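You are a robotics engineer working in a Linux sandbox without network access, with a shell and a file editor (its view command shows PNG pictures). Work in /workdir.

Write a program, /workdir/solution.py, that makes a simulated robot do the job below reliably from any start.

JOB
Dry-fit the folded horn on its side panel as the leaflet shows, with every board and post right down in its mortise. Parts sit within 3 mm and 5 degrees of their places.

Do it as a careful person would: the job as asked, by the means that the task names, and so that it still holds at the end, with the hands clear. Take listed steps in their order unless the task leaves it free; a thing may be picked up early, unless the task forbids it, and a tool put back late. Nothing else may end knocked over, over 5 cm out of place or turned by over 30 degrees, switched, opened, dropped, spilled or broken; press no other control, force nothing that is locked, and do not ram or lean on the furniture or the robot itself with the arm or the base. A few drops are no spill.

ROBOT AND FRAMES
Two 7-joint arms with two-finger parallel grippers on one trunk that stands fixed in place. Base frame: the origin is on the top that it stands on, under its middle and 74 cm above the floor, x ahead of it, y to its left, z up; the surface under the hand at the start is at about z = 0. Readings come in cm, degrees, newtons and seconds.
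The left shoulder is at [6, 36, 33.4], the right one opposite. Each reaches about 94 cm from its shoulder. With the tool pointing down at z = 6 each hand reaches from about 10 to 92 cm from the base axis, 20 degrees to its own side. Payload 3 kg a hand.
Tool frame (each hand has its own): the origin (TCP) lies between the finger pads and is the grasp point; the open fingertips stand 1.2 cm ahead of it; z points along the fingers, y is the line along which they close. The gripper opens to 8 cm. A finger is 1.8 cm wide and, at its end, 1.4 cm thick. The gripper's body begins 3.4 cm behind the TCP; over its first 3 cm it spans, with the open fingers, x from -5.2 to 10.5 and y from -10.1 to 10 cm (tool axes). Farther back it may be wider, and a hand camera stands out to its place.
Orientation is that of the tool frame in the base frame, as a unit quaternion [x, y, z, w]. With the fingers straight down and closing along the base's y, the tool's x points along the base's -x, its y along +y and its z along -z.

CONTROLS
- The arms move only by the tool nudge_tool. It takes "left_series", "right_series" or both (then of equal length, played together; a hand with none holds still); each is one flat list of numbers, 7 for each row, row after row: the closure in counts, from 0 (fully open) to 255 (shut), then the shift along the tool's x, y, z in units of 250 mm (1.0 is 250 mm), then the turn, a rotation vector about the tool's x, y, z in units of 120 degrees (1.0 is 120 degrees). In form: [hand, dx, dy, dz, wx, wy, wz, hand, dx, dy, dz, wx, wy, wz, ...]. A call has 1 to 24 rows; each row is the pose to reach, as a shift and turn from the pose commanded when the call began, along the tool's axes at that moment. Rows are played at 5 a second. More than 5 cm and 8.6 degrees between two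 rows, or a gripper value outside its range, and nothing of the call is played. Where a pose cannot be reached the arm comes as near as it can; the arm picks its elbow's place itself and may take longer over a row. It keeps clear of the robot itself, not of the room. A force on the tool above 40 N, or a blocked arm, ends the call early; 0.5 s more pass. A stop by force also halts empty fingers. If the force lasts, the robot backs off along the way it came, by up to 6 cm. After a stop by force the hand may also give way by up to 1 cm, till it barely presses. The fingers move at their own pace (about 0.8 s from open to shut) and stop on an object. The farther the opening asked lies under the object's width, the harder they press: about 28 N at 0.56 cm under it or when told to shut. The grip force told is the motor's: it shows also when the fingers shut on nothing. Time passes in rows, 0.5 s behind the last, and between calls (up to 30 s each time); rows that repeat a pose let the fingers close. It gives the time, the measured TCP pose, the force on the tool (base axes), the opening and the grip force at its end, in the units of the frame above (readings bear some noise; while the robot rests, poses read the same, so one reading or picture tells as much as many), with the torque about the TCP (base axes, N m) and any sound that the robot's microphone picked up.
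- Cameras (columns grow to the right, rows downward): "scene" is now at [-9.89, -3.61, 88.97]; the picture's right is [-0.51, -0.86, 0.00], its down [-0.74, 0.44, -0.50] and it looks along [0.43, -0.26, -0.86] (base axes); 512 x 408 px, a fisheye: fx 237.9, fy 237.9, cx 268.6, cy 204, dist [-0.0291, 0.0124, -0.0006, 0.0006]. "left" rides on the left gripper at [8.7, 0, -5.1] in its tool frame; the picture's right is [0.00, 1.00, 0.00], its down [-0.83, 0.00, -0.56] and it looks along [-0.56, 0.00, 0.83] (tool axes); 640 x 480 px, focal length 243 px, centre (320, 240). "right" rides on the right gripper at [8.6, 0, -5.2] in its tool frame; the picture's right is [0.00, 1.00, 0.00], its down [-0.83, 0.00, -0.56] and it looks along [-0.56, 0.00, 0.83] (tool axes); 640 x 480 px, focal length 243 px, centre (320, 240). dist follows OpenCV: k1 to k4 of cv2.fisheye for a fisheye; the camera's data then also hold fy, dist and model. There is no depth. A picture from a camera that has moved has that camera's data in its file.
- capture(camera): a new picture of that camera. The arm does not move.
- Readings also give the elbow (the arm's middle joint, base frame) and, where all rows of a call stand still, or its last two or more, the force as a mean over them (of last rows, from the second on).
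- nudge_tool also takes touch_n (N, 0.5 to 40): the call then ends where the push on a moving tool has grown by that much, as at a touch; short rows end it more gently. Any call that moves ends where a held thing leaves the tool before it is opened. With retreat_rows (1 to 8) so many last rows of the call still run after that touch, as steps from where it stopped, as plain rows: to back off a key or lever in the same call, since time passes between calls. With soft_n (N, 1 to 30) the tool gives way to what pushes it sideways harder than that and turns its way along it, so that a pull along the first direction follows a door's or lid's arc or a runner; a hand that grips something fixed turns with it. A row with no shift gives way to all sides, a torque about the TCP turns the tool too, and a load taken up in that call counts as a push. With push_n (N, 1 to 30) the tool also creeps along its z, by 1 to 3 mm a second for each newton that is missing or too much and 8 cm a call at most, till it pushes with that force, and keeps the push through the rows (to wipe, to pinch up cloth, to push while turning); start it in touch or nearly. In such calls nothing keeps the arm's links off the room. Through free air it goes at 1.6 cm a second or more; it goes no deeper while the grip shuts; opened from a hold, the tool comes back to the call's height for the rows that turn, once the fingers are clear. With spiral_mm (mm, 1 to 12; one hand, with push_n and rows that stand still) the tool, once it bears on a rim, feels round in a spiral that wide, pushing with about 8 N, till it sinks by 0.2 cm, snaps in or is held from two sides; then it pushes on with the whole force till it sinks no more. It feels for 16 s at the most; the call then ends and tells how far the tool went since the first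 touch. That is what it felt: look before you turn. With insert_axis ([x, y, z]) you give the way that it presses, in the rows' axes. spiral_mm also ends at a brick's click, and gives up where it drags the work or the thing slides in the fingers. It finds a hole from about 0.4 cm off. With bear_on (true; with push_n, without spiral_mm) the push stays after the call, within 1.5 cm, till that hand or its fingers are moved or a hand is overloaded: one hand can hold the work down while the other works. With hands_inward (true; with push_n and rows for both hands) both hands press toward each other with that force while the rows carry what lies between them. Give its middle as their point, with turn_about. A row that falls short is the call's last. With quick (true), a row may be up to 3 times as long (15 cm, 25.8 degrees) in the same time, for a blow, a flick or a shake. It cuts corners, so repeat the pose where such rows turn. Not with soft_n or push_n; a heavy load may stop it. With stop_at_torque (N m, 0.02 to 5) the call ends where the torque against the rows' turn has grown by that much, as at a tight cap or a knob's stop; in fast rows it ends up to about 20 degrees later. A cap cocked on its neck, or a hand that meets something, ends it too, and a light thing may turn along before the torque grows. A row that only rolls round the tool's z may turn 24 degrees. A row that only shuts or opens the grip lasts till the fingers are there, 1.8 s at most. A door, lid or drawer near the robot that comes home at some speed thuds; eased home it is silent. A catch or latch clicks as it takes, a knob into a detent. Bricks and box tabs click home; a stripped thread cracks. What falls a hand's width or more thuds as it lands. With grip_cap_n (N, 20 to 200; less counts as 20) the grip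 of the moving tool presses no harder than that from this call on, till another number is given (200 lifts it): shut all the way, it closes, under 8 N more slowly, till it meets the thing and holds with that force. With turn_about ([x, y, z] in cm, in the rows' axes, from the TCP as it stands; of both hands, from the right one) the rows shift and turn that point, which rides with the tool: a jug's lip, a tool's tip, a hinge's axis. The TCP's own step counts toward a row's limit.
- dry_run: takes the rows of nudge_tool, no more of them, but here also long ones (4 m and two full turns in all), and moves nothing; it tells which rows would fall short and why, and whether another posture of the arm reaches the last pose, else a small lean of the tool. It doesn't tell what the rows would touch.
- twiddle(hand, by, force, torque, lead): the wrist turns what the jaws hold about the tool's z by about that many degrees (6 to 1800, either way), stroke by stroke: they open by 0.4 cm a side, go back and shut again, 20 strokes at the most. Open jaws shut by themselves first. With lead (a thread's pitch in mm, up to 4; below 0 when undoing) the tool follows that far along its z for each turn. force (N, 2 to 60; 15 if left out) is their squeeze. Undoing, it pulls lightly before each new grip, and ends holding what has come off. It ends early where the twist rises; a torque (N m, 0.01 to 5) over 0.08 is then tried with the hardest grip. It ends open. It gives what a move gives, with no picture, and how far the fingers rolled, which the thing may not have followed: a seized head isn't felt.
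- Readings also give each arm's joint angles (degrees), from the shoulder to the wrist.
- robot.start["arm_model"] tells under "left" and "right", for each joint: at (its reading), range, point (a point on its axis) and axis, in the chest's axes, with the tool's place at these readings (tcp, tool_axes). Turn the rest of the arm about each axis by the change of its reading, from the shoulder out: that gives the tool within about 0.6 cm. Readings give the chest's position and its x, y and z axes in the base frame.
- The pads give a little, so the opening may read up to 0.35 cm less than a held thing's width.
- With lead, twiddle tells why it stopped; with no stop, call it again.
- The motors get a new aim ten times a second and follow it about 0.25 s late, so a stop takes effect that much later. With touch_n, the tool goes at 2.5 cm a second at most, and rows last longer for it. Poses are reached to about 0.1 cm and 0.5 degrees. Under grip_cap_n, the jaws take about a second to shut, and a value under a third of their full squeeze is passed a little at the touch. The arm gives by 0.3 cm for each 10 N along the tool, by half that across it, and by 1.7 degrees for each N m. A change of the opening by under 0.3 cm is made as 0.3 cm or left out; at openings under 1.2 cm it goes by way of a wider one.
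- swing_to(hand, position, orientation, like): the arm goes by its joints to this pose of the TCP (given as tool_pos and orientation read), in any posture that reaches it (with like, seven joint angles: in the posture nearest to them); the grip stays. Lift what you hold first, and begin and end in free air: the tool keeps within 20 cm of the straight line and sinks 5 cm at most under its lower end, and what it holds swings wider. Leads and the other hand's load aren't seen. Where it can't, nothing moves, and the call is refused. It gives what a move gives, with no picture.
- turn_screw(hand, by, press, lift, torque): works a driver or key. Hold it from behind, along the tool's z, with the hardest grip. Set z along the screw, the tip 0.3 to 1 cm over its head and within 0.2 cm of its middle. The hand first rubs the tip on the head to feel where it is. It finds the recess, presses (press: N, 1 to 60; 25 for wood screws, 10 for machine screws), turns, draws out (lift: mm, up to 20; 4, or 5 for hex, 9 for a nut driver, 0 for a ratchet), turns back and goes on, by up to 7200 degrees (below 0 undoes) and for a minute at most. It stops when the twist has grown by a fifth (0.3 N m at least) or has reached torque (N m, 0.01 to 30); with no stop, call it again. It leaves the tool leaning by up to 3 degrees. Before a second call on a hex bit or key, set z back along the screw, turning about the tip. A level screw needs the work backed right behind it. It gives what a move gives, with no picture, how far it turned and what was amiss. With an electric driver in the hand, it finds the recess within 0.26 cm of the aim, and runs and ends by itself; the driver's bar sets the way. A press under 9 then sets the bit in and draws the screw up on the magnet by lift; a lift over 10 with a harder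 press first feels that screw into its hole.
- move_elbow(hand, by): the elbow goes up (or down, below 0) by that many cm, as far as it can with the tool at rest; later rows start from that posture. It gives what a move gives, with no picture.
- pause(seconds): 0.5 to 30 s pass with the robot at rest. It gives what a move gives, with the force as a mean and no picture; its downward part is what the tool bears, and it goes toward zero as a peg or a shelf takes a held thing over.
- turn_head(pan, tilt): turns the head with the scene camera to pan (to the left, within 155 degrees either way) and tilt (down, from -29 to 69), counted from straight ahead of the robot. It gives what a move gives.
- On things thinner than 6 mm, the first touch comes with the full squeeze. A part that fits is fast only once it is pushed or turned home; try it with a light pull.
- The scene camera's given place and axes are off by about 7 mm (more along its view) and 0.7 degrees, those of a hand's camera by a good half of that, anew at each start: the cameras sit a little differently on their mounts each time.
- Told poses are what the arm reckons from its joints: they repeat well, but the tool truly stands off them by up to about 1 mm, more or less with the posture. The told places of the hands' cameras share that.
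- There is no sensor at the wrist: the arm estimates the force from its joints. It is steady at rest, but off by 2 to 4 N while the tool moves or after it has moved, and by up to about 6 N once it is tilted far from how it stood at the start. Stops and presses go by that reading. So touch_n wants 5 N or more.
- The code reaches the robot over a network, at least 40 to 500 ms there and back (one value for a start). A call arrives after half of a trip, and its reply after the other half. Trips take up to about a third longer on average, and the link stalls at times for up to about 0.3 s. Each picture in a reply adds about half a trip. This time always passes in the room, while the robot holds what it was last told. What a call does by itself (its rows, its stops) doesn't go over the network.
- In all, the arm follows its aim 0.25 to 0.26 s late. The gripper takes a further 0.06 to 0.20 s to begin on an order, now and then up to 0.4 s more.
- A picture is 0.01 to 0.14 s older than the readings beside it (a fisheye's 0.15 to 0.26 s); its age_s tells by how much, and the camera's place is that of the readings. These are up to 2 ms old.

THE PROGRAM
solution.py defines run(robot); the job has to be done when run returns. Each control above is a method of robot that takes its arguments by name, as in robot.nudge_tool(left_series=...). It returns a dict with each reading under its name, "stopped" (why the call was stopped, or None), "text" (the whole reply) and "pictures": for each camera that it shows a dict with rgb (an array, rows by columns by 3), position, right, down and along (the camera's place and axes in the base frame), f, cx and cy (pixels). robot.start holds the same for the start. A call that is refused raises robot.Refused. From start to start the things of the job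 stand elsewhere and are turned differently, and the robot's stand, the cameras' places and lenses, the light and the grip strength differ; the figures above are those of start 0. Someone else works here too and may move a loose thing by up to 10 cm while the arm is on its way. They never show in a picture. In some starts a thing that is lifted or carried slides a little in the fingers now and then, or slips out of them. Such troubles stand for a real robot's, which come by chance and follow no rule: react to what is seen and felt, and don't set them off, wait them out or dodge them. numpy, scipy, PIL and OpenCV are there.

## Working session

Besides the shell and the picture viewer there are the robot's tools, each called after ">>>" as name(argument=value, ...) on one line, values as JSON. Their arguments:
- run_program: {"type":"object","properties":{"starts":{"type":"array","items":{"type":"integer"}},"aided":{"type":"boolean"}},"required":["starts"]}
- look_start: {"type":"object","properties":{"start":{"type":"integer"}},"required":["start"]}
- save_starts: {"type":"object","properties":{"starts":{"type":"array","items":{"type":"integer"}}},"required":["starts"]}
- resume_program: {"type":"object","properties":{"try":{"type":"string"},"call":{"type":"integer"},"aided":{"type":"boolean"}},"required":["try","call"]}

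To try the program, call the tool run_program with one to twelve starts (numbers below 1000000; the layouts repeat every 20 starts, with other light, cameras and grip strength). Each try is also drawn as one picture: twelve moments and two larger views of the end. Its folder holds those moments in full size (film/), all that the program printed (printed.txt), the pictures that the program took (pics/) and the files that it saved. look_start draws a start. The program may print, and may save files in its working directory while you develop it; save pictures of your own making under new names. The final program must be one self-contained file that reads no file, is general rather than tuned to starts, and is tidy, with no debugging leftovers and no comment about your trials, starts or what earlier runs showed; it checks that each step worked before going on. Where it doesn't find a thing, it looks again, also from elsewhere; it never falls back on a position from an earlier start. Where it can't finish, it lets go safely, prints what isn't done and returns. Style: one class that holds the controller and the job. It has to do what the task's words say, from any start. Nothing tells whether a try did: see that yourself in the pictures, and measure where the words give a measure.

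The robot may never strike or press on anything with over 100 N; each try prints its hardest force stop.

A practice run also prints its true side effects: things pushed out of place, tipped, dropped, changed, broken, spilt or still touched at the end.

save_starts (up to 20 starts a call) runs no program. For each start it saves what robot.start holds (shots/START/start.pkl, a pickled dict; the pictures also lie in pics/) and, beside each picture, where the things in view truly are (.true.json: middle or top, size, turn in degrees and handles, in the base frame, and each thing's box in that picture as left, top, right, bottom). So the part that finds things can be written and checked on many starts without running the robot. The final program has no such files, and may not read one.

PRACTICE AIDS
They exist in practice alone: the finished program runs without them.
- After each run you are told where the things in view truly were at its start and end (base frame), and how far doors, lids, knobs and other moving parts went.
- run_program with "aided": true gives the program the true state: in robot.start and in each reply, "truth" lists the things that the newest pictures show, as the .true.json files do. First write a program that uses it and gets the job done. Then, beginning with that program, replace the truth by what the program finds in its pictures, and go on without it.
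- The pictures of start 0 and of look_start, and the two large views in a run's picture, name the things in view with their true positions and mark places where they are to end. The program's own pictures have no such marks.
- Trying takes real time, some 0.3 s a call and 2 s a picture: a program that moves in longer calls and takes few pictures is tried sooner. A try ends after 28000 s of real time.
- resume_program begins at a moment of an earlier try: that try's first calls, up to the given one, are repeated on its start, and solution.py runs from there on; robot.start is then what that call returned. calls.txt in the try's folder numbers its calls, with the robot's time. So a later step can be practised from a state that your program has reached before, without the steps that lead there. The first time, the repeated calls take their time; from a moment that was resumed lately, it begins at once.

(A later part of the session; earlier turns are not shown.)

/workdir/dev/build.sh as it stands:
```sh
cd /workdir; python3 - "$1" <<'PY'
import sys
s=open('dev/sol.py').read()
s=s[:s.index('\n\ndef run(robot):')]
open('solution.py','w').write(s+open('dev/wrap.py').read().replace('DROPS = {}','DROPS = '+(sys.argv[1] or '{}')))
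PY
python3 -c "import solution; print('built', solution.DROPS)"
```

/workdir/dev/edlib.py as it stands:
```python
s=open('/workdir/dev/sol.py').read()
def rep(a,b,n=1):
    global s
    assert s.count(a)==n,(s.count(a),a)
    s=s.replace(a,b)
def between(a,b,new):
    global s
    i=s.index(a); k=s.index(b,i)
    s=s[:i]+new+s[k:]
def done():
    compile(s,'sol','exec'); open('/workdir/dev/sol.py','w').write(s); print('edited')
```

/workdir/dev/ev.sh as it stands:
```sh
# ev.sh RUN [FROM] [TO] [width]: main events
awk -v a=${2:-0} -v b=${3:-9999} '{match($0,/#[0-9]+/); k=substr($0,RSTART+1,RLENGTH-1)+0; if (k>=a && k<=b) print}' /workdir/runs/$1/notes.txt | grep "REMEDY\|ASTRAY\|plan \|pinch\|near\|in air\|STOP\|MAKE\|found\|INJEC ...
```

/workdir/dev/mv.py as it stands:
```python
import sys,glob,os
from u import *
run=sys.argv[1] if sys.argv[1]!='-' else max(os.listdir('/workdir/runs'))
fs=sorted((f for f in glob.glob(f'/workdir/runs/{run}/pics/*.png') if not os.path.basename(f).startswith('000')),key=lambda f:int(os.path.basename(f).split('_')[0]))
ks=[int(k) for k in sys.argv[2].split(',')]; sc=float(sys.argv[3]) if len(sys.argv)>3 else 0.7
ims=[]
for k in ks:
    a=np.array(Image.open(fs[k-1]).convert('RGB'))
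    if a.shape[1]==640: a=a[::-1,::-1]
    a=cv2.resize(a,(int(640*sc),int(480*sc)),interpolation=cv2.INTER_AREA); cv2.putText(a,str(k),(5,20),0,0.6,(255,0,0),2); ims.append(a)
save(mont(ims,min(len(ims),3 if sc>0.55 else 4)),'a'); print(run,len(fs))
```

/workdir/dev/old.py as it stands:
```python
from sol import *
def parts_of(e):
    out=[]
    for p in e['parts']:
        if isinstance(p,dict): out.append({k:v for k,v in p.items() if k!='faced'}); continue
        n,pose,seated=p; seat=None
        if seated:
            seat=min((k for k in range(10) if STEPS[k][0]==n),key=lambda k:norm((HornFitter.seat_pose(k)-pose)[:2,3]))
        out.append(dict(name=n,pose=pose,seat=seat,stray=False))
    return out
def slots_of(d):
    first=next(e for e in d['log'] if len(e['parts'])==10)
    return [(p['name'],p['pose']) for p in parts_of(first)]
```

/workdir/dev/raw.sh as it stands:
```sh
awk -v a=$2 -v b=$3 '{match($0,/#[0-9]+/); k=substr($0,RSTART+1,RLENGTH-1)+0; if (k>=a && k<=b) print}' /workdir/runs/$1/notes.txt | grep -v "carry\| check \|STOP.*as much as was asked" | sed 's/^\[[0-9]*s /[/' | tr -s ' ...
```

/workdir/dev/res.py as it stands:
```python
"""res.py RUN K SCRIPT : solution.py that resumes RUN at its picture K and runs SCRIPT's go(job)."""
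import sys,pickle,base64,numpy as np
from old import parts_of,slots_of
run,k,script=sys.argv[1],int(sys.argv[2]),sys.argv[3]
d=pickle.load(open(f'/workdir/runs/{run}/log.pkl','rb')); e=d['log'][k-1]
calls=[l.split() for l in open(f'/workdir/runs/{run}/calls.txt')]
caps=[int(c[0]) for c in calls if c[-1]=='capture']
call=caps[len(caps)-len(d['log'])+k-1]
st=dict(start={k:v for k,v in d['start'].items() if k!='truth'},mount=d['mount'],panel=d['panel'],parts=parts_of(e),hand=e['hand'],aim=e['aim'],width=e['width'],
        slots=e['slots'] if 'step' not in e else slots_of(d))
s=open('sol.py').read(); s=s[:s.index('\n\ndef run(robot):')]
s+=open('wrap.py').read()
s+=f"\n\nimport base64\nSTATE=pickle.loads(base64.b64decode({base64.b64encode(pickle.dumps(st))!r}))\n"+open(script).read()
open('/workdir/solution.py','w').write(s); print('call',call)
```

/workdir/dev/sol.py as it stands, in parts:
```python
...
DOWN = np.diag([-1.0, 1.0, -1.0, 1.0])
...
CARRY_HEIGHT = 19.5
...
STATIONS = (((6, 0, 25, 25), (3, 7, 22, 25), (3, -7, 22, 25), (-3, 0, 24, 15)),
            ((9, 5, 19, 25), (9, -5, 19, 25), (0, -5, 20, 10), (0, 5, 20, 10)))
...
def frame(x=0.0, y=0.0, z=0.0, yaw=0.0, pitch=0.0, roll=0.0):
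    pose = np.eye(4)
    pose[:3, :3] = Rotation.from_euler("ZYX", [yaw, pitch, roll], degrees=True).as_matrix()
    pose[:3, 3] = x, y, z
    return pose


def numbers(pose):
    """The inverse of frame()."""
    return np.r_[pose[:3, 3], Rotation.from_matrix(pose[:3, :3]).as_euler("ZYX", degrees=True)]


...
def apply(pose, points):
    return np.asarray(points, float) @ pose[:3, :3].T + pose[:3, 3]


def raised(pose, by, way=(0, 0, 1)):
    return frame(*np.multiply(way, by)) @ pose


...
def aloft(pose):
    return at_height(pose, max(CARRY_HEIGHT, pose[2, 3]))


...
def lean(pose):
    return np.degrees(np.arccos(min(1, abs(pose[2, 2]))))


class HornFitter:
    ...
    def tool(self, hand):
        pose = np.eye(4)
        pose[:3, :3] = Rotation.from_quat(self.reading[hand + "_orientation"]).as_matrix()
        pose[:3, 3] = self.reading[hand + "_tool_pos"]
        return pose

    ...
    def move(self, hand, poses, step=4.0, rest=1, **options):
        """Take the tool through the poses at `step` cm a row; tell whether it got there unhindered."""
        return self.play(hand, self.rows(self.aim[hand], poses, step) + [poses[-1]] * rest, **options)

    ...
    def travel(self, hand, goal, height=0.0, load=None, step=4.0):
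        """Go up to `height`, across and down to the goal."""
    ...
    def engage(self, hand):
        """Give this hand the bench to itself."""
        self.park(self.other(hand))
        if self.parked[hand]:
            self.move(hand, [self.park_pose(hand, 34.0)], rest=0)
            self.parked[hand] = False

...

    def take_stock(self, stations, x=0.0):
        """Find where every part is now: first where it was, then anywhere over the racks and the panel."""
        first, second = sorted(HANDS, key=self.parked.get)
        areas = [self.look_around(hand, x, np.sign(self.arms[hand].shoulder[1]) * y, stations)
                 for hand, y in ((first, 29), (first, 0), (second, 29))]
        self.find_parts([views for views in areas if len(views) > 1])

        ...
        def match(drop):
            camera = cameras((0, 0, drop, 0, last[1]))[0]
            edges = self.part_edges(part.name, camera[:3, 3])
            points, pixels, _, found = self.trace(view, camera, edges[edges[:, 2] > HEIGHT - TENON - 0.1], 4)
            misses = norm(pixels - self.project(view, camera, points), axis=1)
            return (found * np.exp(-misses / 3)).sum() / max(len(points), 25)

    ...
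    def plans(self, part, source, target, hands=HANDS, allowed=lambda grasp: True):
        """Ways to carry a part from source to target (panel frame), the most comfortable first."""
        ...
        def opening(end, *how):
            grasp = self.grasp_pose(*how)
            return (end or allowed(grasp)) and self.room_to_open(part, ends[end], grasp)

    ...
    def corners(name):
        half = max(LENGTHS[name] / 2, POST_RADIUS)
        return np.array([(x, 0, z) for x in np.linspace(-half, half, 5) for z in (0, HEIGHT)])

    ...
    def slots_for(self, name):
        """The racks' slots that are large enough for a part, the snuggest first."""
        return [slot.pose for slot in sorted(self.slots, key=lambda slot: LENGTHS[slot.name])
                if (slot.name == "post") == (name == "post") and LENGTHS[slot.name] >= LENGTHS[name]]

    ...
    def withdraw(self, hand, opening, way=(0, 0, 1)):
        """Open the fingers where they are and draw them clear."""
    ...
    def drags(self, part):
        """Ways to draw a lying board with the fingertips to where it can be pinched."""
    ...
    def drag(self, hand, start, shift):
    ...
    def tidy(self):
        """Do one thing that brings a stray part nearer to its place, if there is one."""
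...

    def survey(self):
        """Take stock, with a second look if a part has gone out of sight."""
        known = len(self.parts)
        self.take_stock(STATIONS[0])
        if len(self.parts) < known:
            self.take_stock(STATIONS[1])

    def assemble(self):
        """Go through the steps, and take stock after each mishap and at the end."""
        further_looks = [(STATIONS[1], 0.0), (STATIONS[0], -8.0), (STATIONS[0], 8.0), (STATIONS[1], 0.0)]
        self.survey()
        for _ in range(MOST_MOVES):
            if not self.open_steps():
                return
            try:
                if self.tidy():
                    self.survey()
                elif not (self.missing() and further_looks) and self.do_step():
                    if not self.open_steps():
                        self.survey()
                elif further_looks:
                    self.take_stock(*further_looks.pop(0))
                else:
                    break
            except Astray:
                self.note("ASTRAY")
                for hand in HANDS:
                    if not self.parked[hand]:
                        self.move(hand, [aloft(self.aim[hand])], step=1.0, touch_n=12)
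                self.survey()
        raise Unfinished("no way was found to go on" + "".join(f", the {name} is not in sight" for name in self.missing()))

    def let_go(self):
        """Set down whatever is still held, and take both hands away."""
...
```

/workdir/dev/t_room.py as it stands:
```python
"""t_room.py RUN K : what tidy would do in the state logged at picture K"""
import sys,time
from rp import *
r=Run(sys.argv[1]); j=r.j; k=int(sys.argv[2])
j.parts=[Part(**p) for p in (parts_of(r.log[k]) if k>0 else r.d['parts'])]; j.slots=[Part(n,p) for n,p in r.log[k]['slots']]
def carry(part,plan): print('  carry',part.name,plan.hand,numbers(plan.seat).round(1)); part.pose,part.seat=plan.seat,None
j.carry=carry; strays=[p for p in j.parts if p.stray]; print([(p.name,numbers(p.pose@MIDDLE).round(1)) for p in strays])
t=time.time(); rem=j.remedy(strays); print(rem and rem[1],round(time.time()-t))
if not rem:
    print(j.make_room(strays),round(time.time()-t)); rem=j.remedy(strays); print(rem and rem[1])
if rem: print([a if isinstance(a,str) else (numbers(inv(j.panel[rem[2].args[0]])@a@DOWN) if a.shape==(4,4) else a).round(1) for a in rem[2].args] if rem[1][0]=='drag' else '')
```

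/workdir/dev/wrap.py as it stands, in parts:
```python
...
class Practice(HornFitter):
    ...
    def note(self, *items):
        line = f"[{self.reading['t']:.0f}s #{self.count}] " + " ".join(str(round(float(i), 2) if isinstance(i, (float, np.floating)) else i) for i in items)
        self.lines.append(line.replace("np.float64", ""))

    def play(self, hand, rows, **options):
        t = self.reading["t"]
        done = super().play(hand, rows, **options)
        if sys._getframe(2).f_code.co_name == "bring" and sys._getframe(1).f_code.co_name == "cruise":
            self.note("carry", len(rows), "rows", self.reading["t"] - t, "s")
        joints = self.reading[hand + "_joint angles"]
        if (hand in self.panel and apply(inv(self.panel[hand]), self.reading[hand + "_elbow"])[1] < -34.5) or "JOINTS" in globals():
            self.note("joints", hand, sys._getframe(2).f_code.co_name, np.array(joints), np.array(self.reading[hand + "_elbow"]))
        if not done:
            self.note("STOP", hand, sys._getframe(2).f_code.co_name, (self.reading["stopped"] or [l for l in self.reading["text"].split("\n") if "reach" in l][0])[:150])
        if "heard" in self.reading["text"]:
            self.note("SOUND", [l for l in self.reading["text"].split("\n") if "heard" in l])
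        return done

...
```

```bash
cd /workdir/dev; python3 - <<'EOF'
s=open('wrap.py').read()
s=s.replace('''        if not done:
            self.note("STOP"''','''        if sys._getframe(2).f_code.co_name in ("drag", "withdraw") and (not done or sys._getframe(2).f_code.co_name == "drag"):
            self.note("   dragging", options, numbers(inv(self.panel[hand]) @ self.tool(hand) @ DOWN), np.array(self.reading[hand + "_wrist_force"]), np.array(self.reading[hand + "_moment"]))
        if not done:
            self.note("STOP"''')
open('wrap.py','w').write(s)
EOF
cat > xd.py <<'EOF'
def go(job):
    job.take_stock(STATIONS[0])
    for _ in range(3):
        try:
            job.tidy()
        except Astray:
            pass
        job.take_stock(STATIONS[0])
    job.let_go()
EOF
python3 res.py 031_start72 140 xd.py; python3 mv.py 031_start72 138,139,140,141,142,143 0.66
```

```text
call 885
031_start72 396
```

View /workdir/pics/a.png

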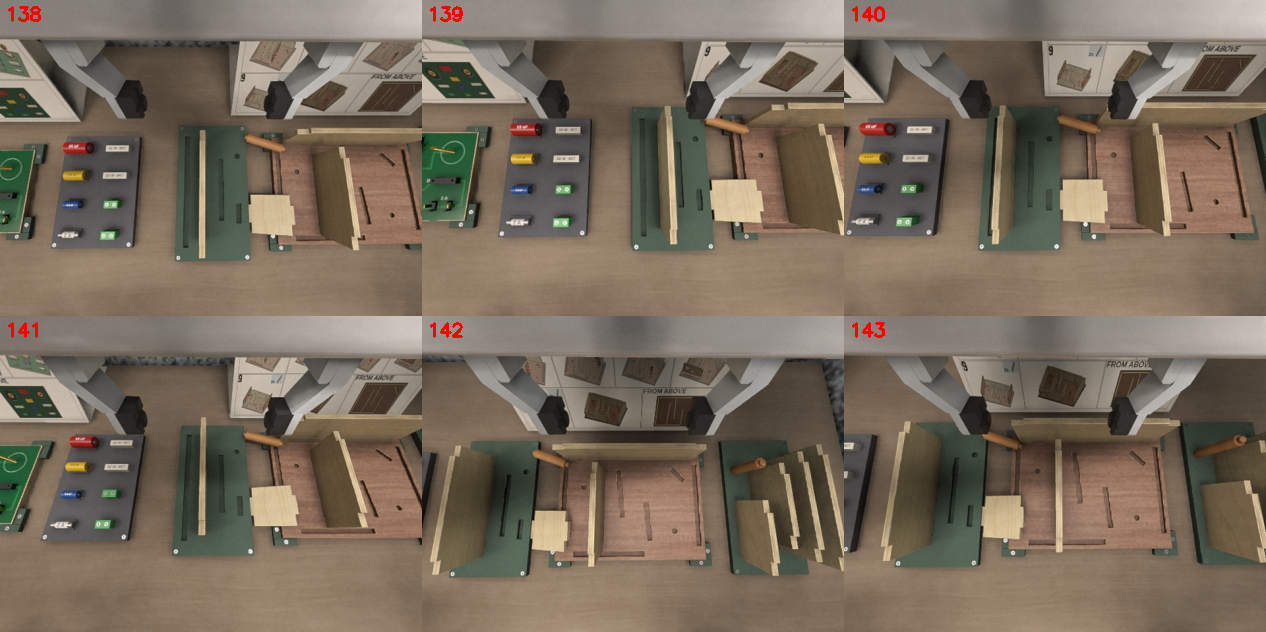

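>>> resume_program(try="031_start72", call=885, aided=true)

```text
start 72: the program ran to its end; ended at 2103 s after 252 calls; force stops 4, the hardest at 40 N; side effects: none; picture: runs/032_start72/film.png
truly, at the start (base frame, cm): spine board middle [39.0, 11.4, 5.0], turned 0.0 degrees; long divider middle [39.0, 4.2, 5.0], turned 0.0 degrees; medium divider middle [39.0, -48.2, 5.0], turned 0.0 degrees; short divider middle [34.0, -44.6, 5.0], turned 0.0 degrees; deflector board middle [34.0, 0.6, 5.0], turned 0.0 degrees; baffle board middle [39.0, -51.8, 5.0], turned 0.0 degrees; end board middle [39.0, 7.8, 5.0], turned 0.0 degrees; end board middle [39.0, -55.4, 5.0], turned 0.0 degrees; beech brace post middle [46.0, 0.6, 5.0], turned 90.0 degrees; beech brace post middle [46.0, -44.6, 5.0], turned 90.0 degrees; leaflet middle [64.9, -19.4, 13.3], turned -90.0 degrees; mortised side panel middle [39.0, -22.0, 0.8], turned -90.0 degrees; ceramic resistor middle [47.5, 26.0, 1.5], turned -90.0 degrees; ceramic resistor middle [41.8, 26.0, 1.5], turned -90.0 degrees; red capacitor middle [47.6, 34.0, 2.5], turned -90.0 degrees; terminal plug middle [36.1, 26.0, 1.7], turned -90.0 degrees
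truly, at the end (base frame, cm): spine board middle [48.9, -22.0, 5.3], turned 90.0 degrees; long divider middle [37.9, -16.1, 5.3], turned 180.0 degrees; medium divider middle [39.0, -48.2, 5.0], turned 0.0 degrees; short divider middle [33.9, -44.5, 5.0], turned 0.0 degrees; deflector board middle [33.9, 0.7, 5.0], turned 0.0 degrees; baffle board middle [39.0, -51.8, 5.0], turned 0.0 degrees; end board middle [39.0, 12.5, 1.7], turned 0.0 degrees; end board middle [39.0, -55.4, 5.0], turned 0.0 degrees; beech brace post middle [44.0, -6.1, 2.1], turned 12.0 degrees; beech brace post middle [46.0, -44.6, 5.0], turned 90.0 degrees; crossover board middle [39.0, 57.0, 2.7], turned -90.0 degrees; leaflet middle [63.8, 57.0, 13.3], turned -90.0 degrees; large copper coil middle [47.0, 79.0, 1.3], turned 90.0 degrees
```

```bash
cd /workdir/dev; ./raw.sh 032_start72 0 999 170 | sed 's/stopped in row/row/; s/the force on the tool//' | head -70
```

```text
[#11] found long divider [-0.13 28.67 0.8 0.07 -0.18 98.3 ] 0.93
[#11] found spine [ 10.52 21.09 1.14 -119.94 -6.79 81.39] 0.92
[#11] found end board [ -0.14 34.48 0.18 0.01 -0.17 -89.92] 0.99
[#11] found deflector [-5.07 18.8 0.32 -0.33 -0.07 87.97] 0.88
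[#11] REMEDY spine ('pinch', 'left', (2.0), (3.0), (0.0), (1.0))
[#11] pinch spine left [ 4.51 10.4 3.44 -119.94 -6.79 -8.61]
[#14] near [-0.04 0. -0.01 0.02 0.14 1.88] 0.84
[#14] pinched -0.25 7.46
[#14] tuck left [ 10.4 28.6 42.4 111. -12.6 51.6 -62.3] [ 48. 22. 1.9 110.9 10.7 51.4 -77.6] [-0.02 0.01 -0.04 -0.04 -0.16 0.01] 2.1 None
[#15] in air [-0.04 0.02 -0.4 0.75] 0.83
[#16] in hand [-0. 0.03 -0. -0.22 -0.18] 0.78
[#16] plan spine right (0, 0, (1.5), 0, 2.7)
[#17] truth [-0.08 -0.09 -0.06] 180
[#17] in hand [-0. -0. -0.04 -0.02 0.31] 0.9
[#17] mortise [-0.07 -0.04 0.06 0.03] 0.89
[#18] truth [-0. -0.09 -0.01] 180
[#18] in hand [-0. -0. -0.04 0. 0.33] 0.91
[#19] truth [-0.02 -0.07 -0.08] 180
[#19] in hand [-0. -0.02 -0.04 -0. 0.61] 0.88
[#19] insert 0 0 [ 0.06 -0.13 0.08 0.05 -0.18 -0.16] [-3.5, -1.5, 11.7]
[#20] inspect spine right [ 0.02 -0.03 0.1 0.08 0. 0. ] 0.95
[#31] found deflector [-5.05 18.78 0.38 -0.23 0.05 87.75] 0.97
[#31] found long divider [ -0.12 28.45 0.82 -179.97 0.05 82.01] 0.95
[#31] found post [ 4.89 15.81 0.8 -77.58 70.44 1.99] 0.81
[#31] found end board [ -0.13 34.43 0.23 -179.96 0. 90.23] 0.96
[#31] REMEDY long divider ('pinch', 'left', (2.0), (9.0), (1.0), (0.0))
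[#31] pinch long divider left [ 7.23 28.33 1.67 -179.97 0.05 -7.99]
[#34] near [-0.01 -0.08 0.08 0.19 -0.04 -0.68] 0.91
[#34] pinched 0.06 7.46
[#34] tuck right [ 56.8 -0.8 -27.9 110. 48.1 56.1 -174. ] [ 56.7 -0.8 -27.9 110. 47.6 56.2 -173.6] [ 0.01 -0.01 -0.02 -0.2 -0.08 0.28] 1.9 None
[#35] in air [-0.14 -0.06 -0.03 0.64] 0.73
[#35] tuck right [ 56.6 -0.8 -28. 110. 47.6 56.3 -173.7] [ 56.6 -0.8 -27.9 110. 47.7 56.2 -173.1] [-0.02 -0.01 -0.02 0.06 -0.03 0.07] 1.8 None
[#36] in hand [ 0.04 0.02 -0.06 -0.24 -0.37] 0.69
[#36] plan long divider right (180, 0, (1.0), 0, 2.7)
[#37] truth [ 0.02 -0.02 0.02] 0
[#37] in hand [-0.02 0. 0.07 0.02 -0.42] 0.85
[#37] mortise [ 0.02 -0.11 0.03 -0.06] 0.87
[#38] truth [-0.03 0.05 0. ] 0
[#38] in hand [-0.03 0. 0.06 0.06 -0.27] 0.86
[#39] truth [-0.02 -0.01 -0.09] 0
[#39] in hand [-0.03 -0.01 0.06 -0.08 -0.47] 0.8
[#39] insert 0 0 [ 0.07 0.03 0.08 -0.17 -0.09 0. ] [-3.5, -2.7, 13.9]
[#40] inspect long divider right [ 0.05 -0.07 0.12 -0.14 0. 0. ] 0.95
[#51] found deflector [-5.04 18.79 0.41 -0.19 -0.01 87.85] 0.94
[#51] found end board [-0.13 34.46 0.24 -0.02 -0.1 89.97] 0.94
[#51] found post [ 4.93 15.85 0.72 10.03 -0.1 70.64] 0.83
[#51] REMEDY deflector ('pinch', 'left', (-2.0), (7.0), (0.0), (1.0))
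[#51] pinch deflector left [ -5.03 21.57 1.32 -90.19 -14.15 0.01]
[#54] near [ 0.01 -0.21 0.01 0.1 0.05 -0.79] 0.96
[#54] pinched 0.03 7.49
[#55] in air [ 0.07 0.23 -0.06 0.33] 0.86
[#56] in hand [-0.22 0.02 0.1 -0.5 1.3 ] 0.69
[#56] plan deflector right (0, 180, (0.0), 0, 2.7)
[#57] truth [-0.24 0.01 -0. ] 1
[#57] in hand [-0.07 0.01 0.01 0.25 0.44] 0.75
[#57] mortise [-0.14 -0.04 -0.01 0.1 ] 0.9
[#58] truth [-0.22 -0.01 -0.03] 1
[#58] in hand [-0.08 0. 0.09 0.14 -0.96] 0.73
[#58] moved deflector [ 0.1 0. 0. -0. -0.96 0.01]
[#59] truth [-0.29 -0.01 -0.03] 0
[#59] in hand [-0.05 0.01 0.09 0.24 -1.17] 0.76
[#59] moved deflector [ 0.02 0. 0. -0. -0.21 0. ]
[#59] insert 0 0 [ 0.22 0.07 0.02 -0.08 -0.45 -0.22] [3.0, -4.2, 8.3]
[#60] inspect deflector right [-0.05 0.04 0.06 0.19 0. 0. ] 0.97
[#71] found end board [-0.14 34.46 0.14 -0.01 -0.49 89.92] 0.92
[#71] found post [ 4.91 15.86 0.7 -81.14 70.1 179.28] 0.84
```

```bash
cd /workdir/dev; ./ev.sh 030_start72 23 48 | head; grep "inspect" ../runs/030_start72/notes.txt | head -5 | cut -c1-60; cat > xt.py <<'EOF'
def go(job):
    part = next(p for p in job.parts if p.name == "deflector")
    hand = "left"
    job.engage(hand)
    job.opening[hand] = 0.0
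    tool = job.panel[hand] @ frame(-5, 25.0, 7.5) @ DOWN
    job.travel(hand, tool, CARRY_HEIGHT)
    job.move(hand, [frame(0, -5.5) @ tool], step=0.3, touch_n=10)
    job.move(hand, [aloft(job.aim[hand])])
    job.take_stock(STATIONS[0])
    for _ in range(3):
        strays = [p for p in job.parts if p.stray]
        for how, deed in job.drags(strays[0]):
            job.note("REMEDY", how)
            job.tried.append((how, strays[0].pose))
            deed()
            break
        job.take_stock(STATIONS[0])
    job.let_go()
EOF
python3 res.py 030_start72 34 xt.py
```

```text
[#24] plan spine right (0, 0, (0.0), 0, 2.7)
[#30] plan long divider right (180, 180, (0.0), 0, 2.7)
[#36] plan medium divider right (180, 180, (0.0), 0, 2.7)
[#42] plan short divider right (180, 180, (-2.0), 0, 2.7)
[#48] plan deflector right (180, 180, (0.0), 0, 2.7)
[#48] INJECT deflector 16
[#48] STOP right fly INJECTED DROP
[#48] ASTRAY
[129s #23] inspect spine right [-0.    0.05  0.05  0.01  0. 
[164s #28] inspect spine right [-0.08 -0.05  0.07  0.03  0. 
[168s #29] inspect long divider right [-0.01  0.05  0.11  0.
[203s #34] inspect long divider right [-0.03  0.07  0.04 -0.
[208s #35] inspect medium divider right [-0.03 -0.01  0.04 -
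call 104
```

>>> resume_program(try="030_start72", call=104, aided=true)

```text
start 72: the program ran to its end; ended at 481 s after 137 calls; force stops 3, the hardest at 40 N; side effects: none; picture: runs/033_start72/film.png
truly, at the start (base frame, cm): spine board middle [39.0, 11.4, 5.0], turned 0.0 degrees; long divider middle [39.0, 4.2, 5.0], turned 0.0 degrees; medium divider middle [39.0, -48.2, 5.0], turned 0.0 degrees; short divider middle [34.0, -44.6, 5.0], turned 0.0 degrees; deflector board middle [34.0, 0.6, 5.0], turned 0.0 degrees; baffle board middle [39.0, -51.8, 5.0], turned 0.0 degrees; end board middle [39.0, 7.8, 5.0], turned 0.0 degrees; end board middle [39.0, -55.4, 5.0], turned 0.0 degrees; beech brace post middle [46.0, 0.6, 5.0], turned 90.0 degrees; beech brace post middle [46.0, -44.6, 5.0], turned 90.0 degrees; leaflet middle [64.9, -19.4, 13.3], turned -90.0 degrees; mortised side panel middle [39.0, -22.0, 0.8], turned -90.0 degrees; ceramic resistor middle [47.5, 26.0, 1.5], turned -90.0 degrees; ceramic resistor middle [41.8, 26.0, 1.5], turned -90.0 degrees; red capacitor middle [47.6, 34.0, 2.5], turned -90.0 degrees; terminal plug middle [36.1, 26.0, 1.7], turned -90.0 degrees
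truly, at the end (base frame, cm): spine board middle [48.9, -22.1, 5.3], turned 90.0 degrees; long divider middle [37.9, -16.1, 5.3], turned 0.0 degrees; medium divider middle [39.0, -48.2, 5.0], turned 0.0 degrees; short divider middle [34.0, -44.6, 5.0], turned 0.0 degrees; deflector board middle [33.9, -0.8, 1.7], turned 0.0 degrees; baffle board middle [39.0, -51.8, 5.0], turned 0.0 degrees; end board middle [39.0, 7.8, 5.0], turned 0.0 degrees; end board middle [39.0, -55.4, 5.0], turned 0.0 degrees; beech brace post middle [46.0, 0.6, 5.0], turned 90.0 degrees; beech brace post middle [46.0, -44.6, 5.0], turned 90.0 degrees; crossover board middle [39.0, 57.0, 2.7], turned -90.0 degrees; leaflet middle [63.8, 57.0, 13.3], turned -90.0 degrees; large copper coil middle [47.0, 79.0, 1.3], turned 90.0 degrees
```

```bash
cd /workdir/dev; ./raw.sh 033_start72 0 999 190 | sed 's/stopped in row/row/; s/the force on the tool//' | head -70
```

```text
[#11] found deflector [-5.1 18.34 0.35 -1.38 -0.04 87.3 ] 0.88
[#11] REMEDY ('drag', 90)
[#11] dragging {'touch_n': 10} [-5.29 18.25 3.13 90.26 0.16 0. ] [ 0.6 -0.5 -0.6] [ 0. 0.15 -0.07]
[#11] dragging {'touch_n': 7} [-5.22 18.31 2.03 90.26 0.16 0. ] [ 0.6 0.1 -0.5] [ 0.08 -0.07 -0.06]
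[#11] dragging {'push_n': 8} [-5.23 19. 2. 90.35 0.65 0. ] [ 1.7 -0.3 -0.8] [ 0.07 0.15 -0.12]
[#11] STOP right drag row 6 (right hand):  passed its limit at 40 N (the readings are from after the stop); the commanded pose is now the me
[#22] found deflector [-5.01 18.91 0.44 -1.47 -0.16 88.04] 0.94
[#22] REMEDY ('drag', 135)
[#22] dragging {'touch_n': 10} [-5.11 18.79 3.48 44.99 0.49 -0.29] [0.7 0.1 0.8] [-0.13 0.25 -0.05]
[#22] dragging {'touch_n': 7} [-5.07 18.74 2.03 44.99 0.49 -0.29] [-0.1 0.1 3. ] [-0.13 0.09 -0.06]
[#22] dragging {'push_n': 8} [-5.42 19.29 1.87 44.99 0.7 -0.21] [0.8 1.3 1.6] [-0.3 0.11 -0.01]
[#22] STOP left drag row 4 (left hand):  passed its limit at 40 N (the readings are from after the stop); the commanded pose is now the mea
[#33] found deflector [-5.29 19.49 0.07 -0.59 -0.19 93.55] 0.84
[#33] REMEDY ('drag', 90)
[#33] dragging {'touch_n': 10} [-5.21 19.49 3.08 89.78 -0.4 0.24] [-0.2 -0.8 -1.2] [0.07 0.01 0.01]
[#33] dragging {'touch_n': 7} [-5.22 19.46 1.82 89.78 -0.4 0.24] [ 0.2 -0.9 -0.3] [0.11 0.09 0.1 ]
[#33] dragging {'push_n': 8} [-5.14 21.25 1.83 89.86 -0.24 0.08] [ 0.1 -1.8 -2. ] [ 0.33 0. -0.04]
[#33] STOP right drag row 9 (right hand):  passed its limit at 40 N (the readings are from after the stop); the commanded pose is now the me
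[#44] found deflector [ -5.2 21.2 0.21 179.52 -0.23 90.07] 0.97
```

```bash
cd /workdir/dev; cat > e.py <<'EOF'
from edlib import *
between('''            self.move(hand, [raised(start, -2.5)], step=0.17, touch_n=7)''','''        self.withdraw(hand, 0.0)

    def remedy''','''            legs = int(np.ceil(norm(shift) / 3))
            for _ in range(legs):
                self.move(hand, [raised(self.aim[hand], -3.0)], step=0.15, touch_n=7)
                self.move(hand, [raised(self.tool(hand), -0.25)])
                if not self.move(hand, [frame(*shift / legs) @ self.aim[hand]], step=0.25, touch_n=18):
                    break
                self.move(hand, [raised(self.aim[hand], 0.6)])
''')
done()
EOF
python3 e.py; python3 res.py 030_start72 34 xt.py
```

```text
edited
call 104
```

>>> resume_program(try="030_start72", call=104, aided=true)

```text
start 72: the program ran to its end; ended at 502 s after 149 calls; force stops 2, the hardest at 40 N; side effects: none; picture: runs/034_start72/film.png
truly, at the start (base frame, cm): spine board middle [39.0, 11.4, 5.0], turned 0.0 degrees; long divider middle [39.0, 4.2, 5.0], turned 0.0 degrees; medium divider middle [39.0, -48.2, 5.0], turned 0.0 degrees; short divider middle [34.0, -44.6, 5.0], turned 0.0 degrees; deflector board middle [34.0, 0.6, 5.0], turned 0.0 degrees; baffle board middle [39.0, -51.8, 5.0], turned 0.0 degrees; end board middle [39.0, 7.8, 5.0], turned 0.0 degrees; end board middle [39.0, -55.4, 5.0], turned 0.0 degrees; beech brace post middle [46.0, 0.6, 5.0], turned 90.0 degrees; beech brace post middle [46.0, -44.6, 5.0], turned 90.0 degrees; leaflet middle [64.9, -19.4, 13.3], turned -90.0 degrees; mortised side panel middle [39.0, -22.0, 0.8], turned -90.0 degrees;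 ceramic resistor middle [47.5, 26.0, 1.5], turned -90.0 degrees; ceramic resistor middle [41.8, 26.0, 1.5], turned -90.0 degrees; red capacitor middle [47.6, 34.0, 2.5], turned -90.0 degrees; terminal plug middle [36.1, 26.0, 1.7], turned -90.0 degrees
truly, at the end (base frame, cm): spine board middle [48.9, -22.1, 5.3], turned 90.0 degrees; long divider middle [37.9, -16.1, 5.3], turned 0.0 degrees; medium divider middle [39.0, -48.2, 5.0], turned 0.0 degrees; short divider middle [34.0, -44.6, 5.0], turned 0.0 degrees; deflector board middle [30.4, 1.0, 1.7], turned 0.0 degrees; baffle board middle [39.0, -51.8, 5.0], turned 0.0 degrees; end board middle [39.0, 7.8, 5.0], turned 0.0 degrees; end board middle [39.0, -55.4, 5.0], turned 0.0 degrees; beech brace post middle [46.0, 0.6, 5.0], turned 90.0 degrees; beech brace post middle [46.0, -44.6, 5.0], turned 90.0 degrees; crossover board middle [39.0, 57.0, 2.7], turned -90.0 degrees; leaflet middle [63.8, 57.0, 13.3], turned -90.0 degrees; large copper coil middle [47.0, 79.0, 1.3], turned 90.0 degrees
```

```bash
cd /workdir/dev; ./raw.sh 034_start72 0 999 150 | sed 's/stopped in row/row/; s/the force on the tool//' | head -70
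```

```text
[#11] found deflector [ -5.09 18.5 0.41 179.69 -0.34 -87.35] 0.94
[#11] REMEDY ('drag', 90)
[#11] dragging {'touch_n': 10} [-5.07 18.45 3.3 90.02 0.16 -0. ] [ 0.2 -0.3 -0.4] [ 0.06 -0.04 -0.03]
[#11] dragging {'touch_n': 7} [-5.08 18.48 2.03 90.02 0.16 -0. ] [ 0.6 -0.8 -1.6] [ 0.3 0.04 -0.11]
[#11] dragging {} [-5.08 18.48 2.02 90.02 0.16 -0. ] [-0.8 -1.8 3.9] [ 0.24 0.05 -0.07]
[#11] dragging {'touch_n': 18} [-5.15 19.31 1.97 90.02 0.57 0.08] [ 0.9 1.3 -1.5] [ 0.02 0.12 -0.17]
[#11] STOP right drag row 5 (right hand):  passed its limit at 40 N (the readings are from after the stop); the comman
[#22] found deflector [-5.11 18.93 0.42 -0.31 0.2 87.82] 0.94
[#22] REMEDY ('drag', 135)
[#22] dragging {'touch_n': 10} [-5.17 18.89 3.35 44.89 0.26 -0.02] [0.8 0.3 1.9] [-0.07 0.13 -0.02]
[#22] dragging {'touch_n': 7} [-5.14 18.86 2.04 44.89 0.26 -0.02] [-0.5 1.7 1.4] [-0.3 -0.04 0.02]
[#22] dragging {} [-5.15 18.86 2.03 44.89 0.34 -0.23] [0.6 2.4 5.3] [-0.34 -0.07 0.04]
[#22] dragging {'touch_n': 18} [-6.53 20.21 1.84 44.78 0.3 -0.13] [ 1.2 -1.4 3.5] [-0.05 0.12 -0.06]
[#22] dragging {} [-6.67 20.33 2.36 44.89 0.36 0.02] [ 0. 0.3 -0.3] [-0.12 0.05 -0.13]
[#22] dragging {'touch_n': 7} [-6.58 20.28 1.84 44.89 0.36 0.02] [0.3 0.3 0.6] [-0.12 0.15 -0.02]
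[#22] dragging {} [-6.57 20.29 1.84 44.89 0.26 -0.02] [-0.7 2. 5.8] [-0.05 0.14 -0.01]
[#22] dragging {'touch_n': 18} [-7.91 21.57 1.85 44.89 0.34 -0.23] [ 1. -2.3 5.9] [-0.04 0.02 -0.11]
[#22] dragging {} [-8.04 21.68 2.17 44.89 0.26 -0.02] [-0.4 -0.7 0.1] [-0.04 -0.03 -0.12]
[#22] dragging {'touch_n': 7} [-7.98 21.67 1.83 44.89 0.26 -0.02] [ 0.2 -0.6 1.9] [-0.03 0.03 -0.12]
[#22] dragging {} [-7.98 21.67 1.83 44.89 0.21 0.09] [-1.2 0.7 7. ] [ 0.04 0. -0.1 ]
[#22] dragging {'touch_n': 18} [-9.24 22.94 1.83 44.89 0.19 -0.17] [ 0.6 -1.7 6.8] [ 0.02 -0.22 -0.11]
[#22] dragging {} [-9.44 23.16 2.16 44.89 0.36 0.02] [-1. 0.8 0.2] [-0.07 -0.11 -0.1 ]
[#33] found deflector [ -9.12 22.88 0.19 -179.73 -0.16 90.58] 0.95
[#33] REMEDY ('drag', 0)
[#33] dragging {'touch_n': 10} [-8.97 22.98 3.24 89.86 -0.08 0.08] [ 0.1 0. -1.2] [ 0.06 -0.03 -0.09]
[#33] dragging {'touch_n': 7} [-8.98 22.97 1.85 89.86 -0.08 0.08] [0.3 0.3 0. ] [0.04 0. 0.06]
[#33] dragging {} [-8.98 22.98 1.85 89.86 0. 0. ] [-0.6 -1.2 5.5] [-0.01 0. 0.07]
[#33] dragging {'touch_n': 18} [-8.36 23.05 1.84 89.86 0. 0.16] [-0.2 -1. -0.6] [-0.07 -0.01 -0.14]
[#33] STOP right drag row 5 (right hand):  passed its limit at 40 N (the readings are from after the stop); the comman
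[#44] found deflector [-8.64 22.99 0.2 0.47 -0.19 89.84] 0.97
```

```bash
cd /workdir/dev; cat > e.py <<'EOF'
from edlib import *
between('''    def drag(self, hand, start, shift):''','''    def remedy(self, strays):''','''    def drag(self, hand, start, shift):
        """Draw a board along in short strokes; the fingertips are set down anew for each, and where the board catches."""
        self.engage(hand)
        self.opening[hand] = 0.0
        if self.travel(hand, raised(start, 9), CARRY_HEIGHT) and self.move(hand, [raised(start, 1.0)], step=0.5, rest=2, touch_n=10):
            for _ in range(3 + int(norm(shift) / 2)):
                rest = (shift + (start - self.aim[hand])[:3, 3]) * (1, 1, 0)
                if norm(rest) < 0.3:
                    break
                self.move(hand, [raised(self.aim[hand], -3.0)], step=0.15, touch_n=7)
                self.move(hand, [raised(self.tool(hand), -0.2)])
                self.move(hand, [frame(*rest * min(1, 3 / norm(rest))) @ self.aim[hand]], step=0.15, touch_n=12)
                self.move(hand, [raised(self.aim[hand], 0.6)])
        self.withdraw(hand, 0.0)

''')
between('''    def make_room(self, strays):''','''    # ---------------------------------------------------------------- the job''','''    def clearing(self, strays, standing, slots_for):
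        """The moves of the first few of these parts to slots, after which a stray can be handled; none if they don't help."""
        places, moves, helps = [(part.pose, part.seat) for part in standing], [], False
        for part in standing:
            plan = next((plan for slot in slots_for(part) for plan in self.plans(part, part.pose, slot)), None)
            if plan:
                moves.append((part, plan))
                part.pose, part.seat = plan.seat, None
                helps = bool(self.remedy(strays))
            if helps or part.seat is not None:
                break
        for part, place in zip(standing, places):
            part.pose, part.seat = place
        return moves * helps

    def make_room(self, strays):
        """Move standing parts that keep the hands from a stray: those beside it in the racks, the last fitted ones, or both."""
        around = KDTree(np.vstack([apply(stray.pose, self.corners(stray.name))[:, :2] for stray in strays]))

        def distance(part, pose):
            return around.query(apply(pose, self.corners(part.name))[:, :2])[0].min()

        def far_slots(part):
            return [slot for slot in sorted(self.slots_for(part.name), key=lambda slot: -min(distance(part, slot), 9))
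                    if part.seat is not None or distance(part, slot) > distance(part, part.pose) + 3]

        racked = [part for part in self.parts if part.seat is None and not part.stray and distance(part, part.pose) < 9]
        racked.sort(key=lambda part: distance(part, part.pose))
        seated = sorted((part for part in self.parts if part.seat is not None), key=lambda part: -part.seat)
        moves = (self.clearing(strays, racked, far_slots) or self.clearing(strays, seated, lambda part: self.slots_for(part.name))
                 or self.clearing(strays, racked + seated, far_slots))
        for part, plan in moves:
            self.note("MAKE ROOM", part.name)
            self.carry(part, plan)
        return bool(moves)

''')
done()
EOF
python3 e.py; python3 t_room.py 031_start72 293;  python3 t_room.py 031_start72 257; python3 t_room.py 031_start72 -1
```

```text
edited
[('post', array([  9.5,  16.9,   0.8, -21.4,   0. ,  83.7]))]
None 0
MAKE ROOM post
  carry post right [  7.1 -22.6  -0.9   0.    0.    0. ]
MAKE ROOM deflector
  carry deflector right [ -5.1  22.6  -0.9 180.    0.    0. ]
MAKE ROOM short divider
  carry short divider right [ -4.9 -22.6  -0.9  -0.    0.    0. ]
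MAKE ROOM medium divider
  carry medium divider right [   0.1  -26.2   -0.9 -179.9    0.     0. ]
MAKE ROOM long divider
  carry long divider right [-0.1 26.2 -0.9 -0.   0.   0. ]
MAKE ROOM spine
  carry spine left [-0.1 33.4 -0.9  0.   0.   0. ]
True 1
('pinch', 'right', np.float64(3.0), np.float64(5.0), np.float64(-0.0), np.float64(-1.0))

[('post', array([  9.6,  16.8,   0.7, -21.2,   0. ,  83.4]))]
None 0
MAKE ROOM long divider
  carry long divider right [-0.1 26.2 -0.9 -0.   0.   0. ]
MAKE ROOM spine
  carry spine left [-0.1 33.4 -0.9  0.   0.   0. ]
True 1
('pinch', 'right', np.float64(3.0), np.float64(5.0), np.float64(-0.0), np.float64(-1.0))

[('post', array([  9.5,  16.8,   0.7, -22. ,   0. ,  83.6]))]
None 0
False 2
None
```

```bash
cd /workdir/dev; python3 - <<'EOF'
import re,glob,numpy as np,collections
D=collections.defaultdict(list)
for f in sorted(glob.glob('/workdir/runs/0[23]*/notes.txt')):
    for l in open(f):
        m=re.match(r'\[\d+s #(\d+)\] check (.*?) \[(.*)\] ([\d.]+)',l)
        if m:
            v=np.array(m[3].split(),float); D[m[2]].append((f.split('/')[-2],int(m[1]),*v,float(m[4])))
for n,L in D.items():
    A=np.array([l[2:] for l in L]); ok=A[:,4]>0.7
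    print(n,len(A),'p50',np.percentile(np.abs(A[ok]),50,axis=0).round(2),'p98',np.percentile(np.abs(A[ok]),98,axis=0).round(2))
print([l for l in D['spine'] if l[-1]>0.5 and (abs(l[4])>0.2 or abs(l[3])>0.25)][:30])
EOF
```

```text
end board 538 p50 [0.02 0.02 0.07 0.05 0.88] p98 [0.16 0.09 0.19 0.33 0.97]
deflector 263 p50 [0.03 0.03 0.08 0.1  0.86] p98 [0.46 0.11 0.27 0.77 0.95]
post 536 p50 [0.03 0.02 0.08 0.   0.81] p98 [0.12 0.21 0.22 0.   0.88]
long divider 266 p50 [0.05 0.03 0.06 0.1  0.86] p98 [0.14 0.13 0.21 0.38 0.95]
spine 268 p50 [0.05 0.04 0.09 0.07 0.81] p98 [0.16 0.17 0.2  0.35 0.93]
baffle 269 p50 [0.02 0.02 0.07 0.07 0.85] p98 [0.08 0.1  0.16 0.27 0.95]
short divider 269 p50 [0.03 0.03 0.06 0.06 0.83] p98 [0.17 0.12 0.14 0.43 0.94]
medium divider 269 p50 [0.03 0.03 0.07 0.07 0.83] p98 [0.15 0.13 0.16 0.3  0.92]
[('022_start56', 59, np.float64(0.21), np.float64(-0.31), np.float64(-0.01), np.float64(-2.46), 0.56), ('029_start71', 289, np.float64(-0.09), np.float64(0.05), np.float64(0.21), np.float64(-0.01), 0.8), ('030_start65', 159, np.float64(-0.01), np.float64(0.61), np.float64(-0.03), np.float64(0.3), 0.75), ('030_start65', 170, np.float64(-0.05), np.float64(0.83), np.float64(0.05), np.float64(-2.19), 0.72), ('031_start72', 303, np.float64(0.07), np.float64(-0.21), np.float64(0.32), np.float64(-0.32), 0.83)]
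```

```bash
cd /workdir/dev; cat > e.py <<'EOF'
from edlib import *
between('''    def survey(self):''','''        self.survey()
        for _ in range(MOST''','''    def survey(self, stations=STATIONS, x=0.0):
        """Take stock, with a second look if a part has gone out of sight or seems to stand only a little off."""
        known = len(self.parts)
        self.take_stock(stations[0], x)
        if len(self.parts) < known or any(part.stray and lean(part.pose) < 4.5 for part in self.parts):
            self.take_stock(stations[1], x)

    def assemble(self):
        """Go through the steps, and take stock after each mishap and at the end."""
        further_looks = [(STATIONS[::-1], 0.0), (STATIONS, -8.0), (STATIONS, 8.0), (STATIONS[::-1], 0.0)]
''')
rep('self.take_stock(*further_looks.pop(0))','self.survey(*further_looks.pop(0))')
rep('def take_stock(self, stations, x=0.0):','def take_stock(self, stations, x):')
done()
EOF
python3 e.py; ./build.sh '{"nth":(1,11),"most":1,"rows":(9,22)}'
```

```text
edited
built {'nth': (1, 11), 'most': 1, 'rows': (9, 22)}
```

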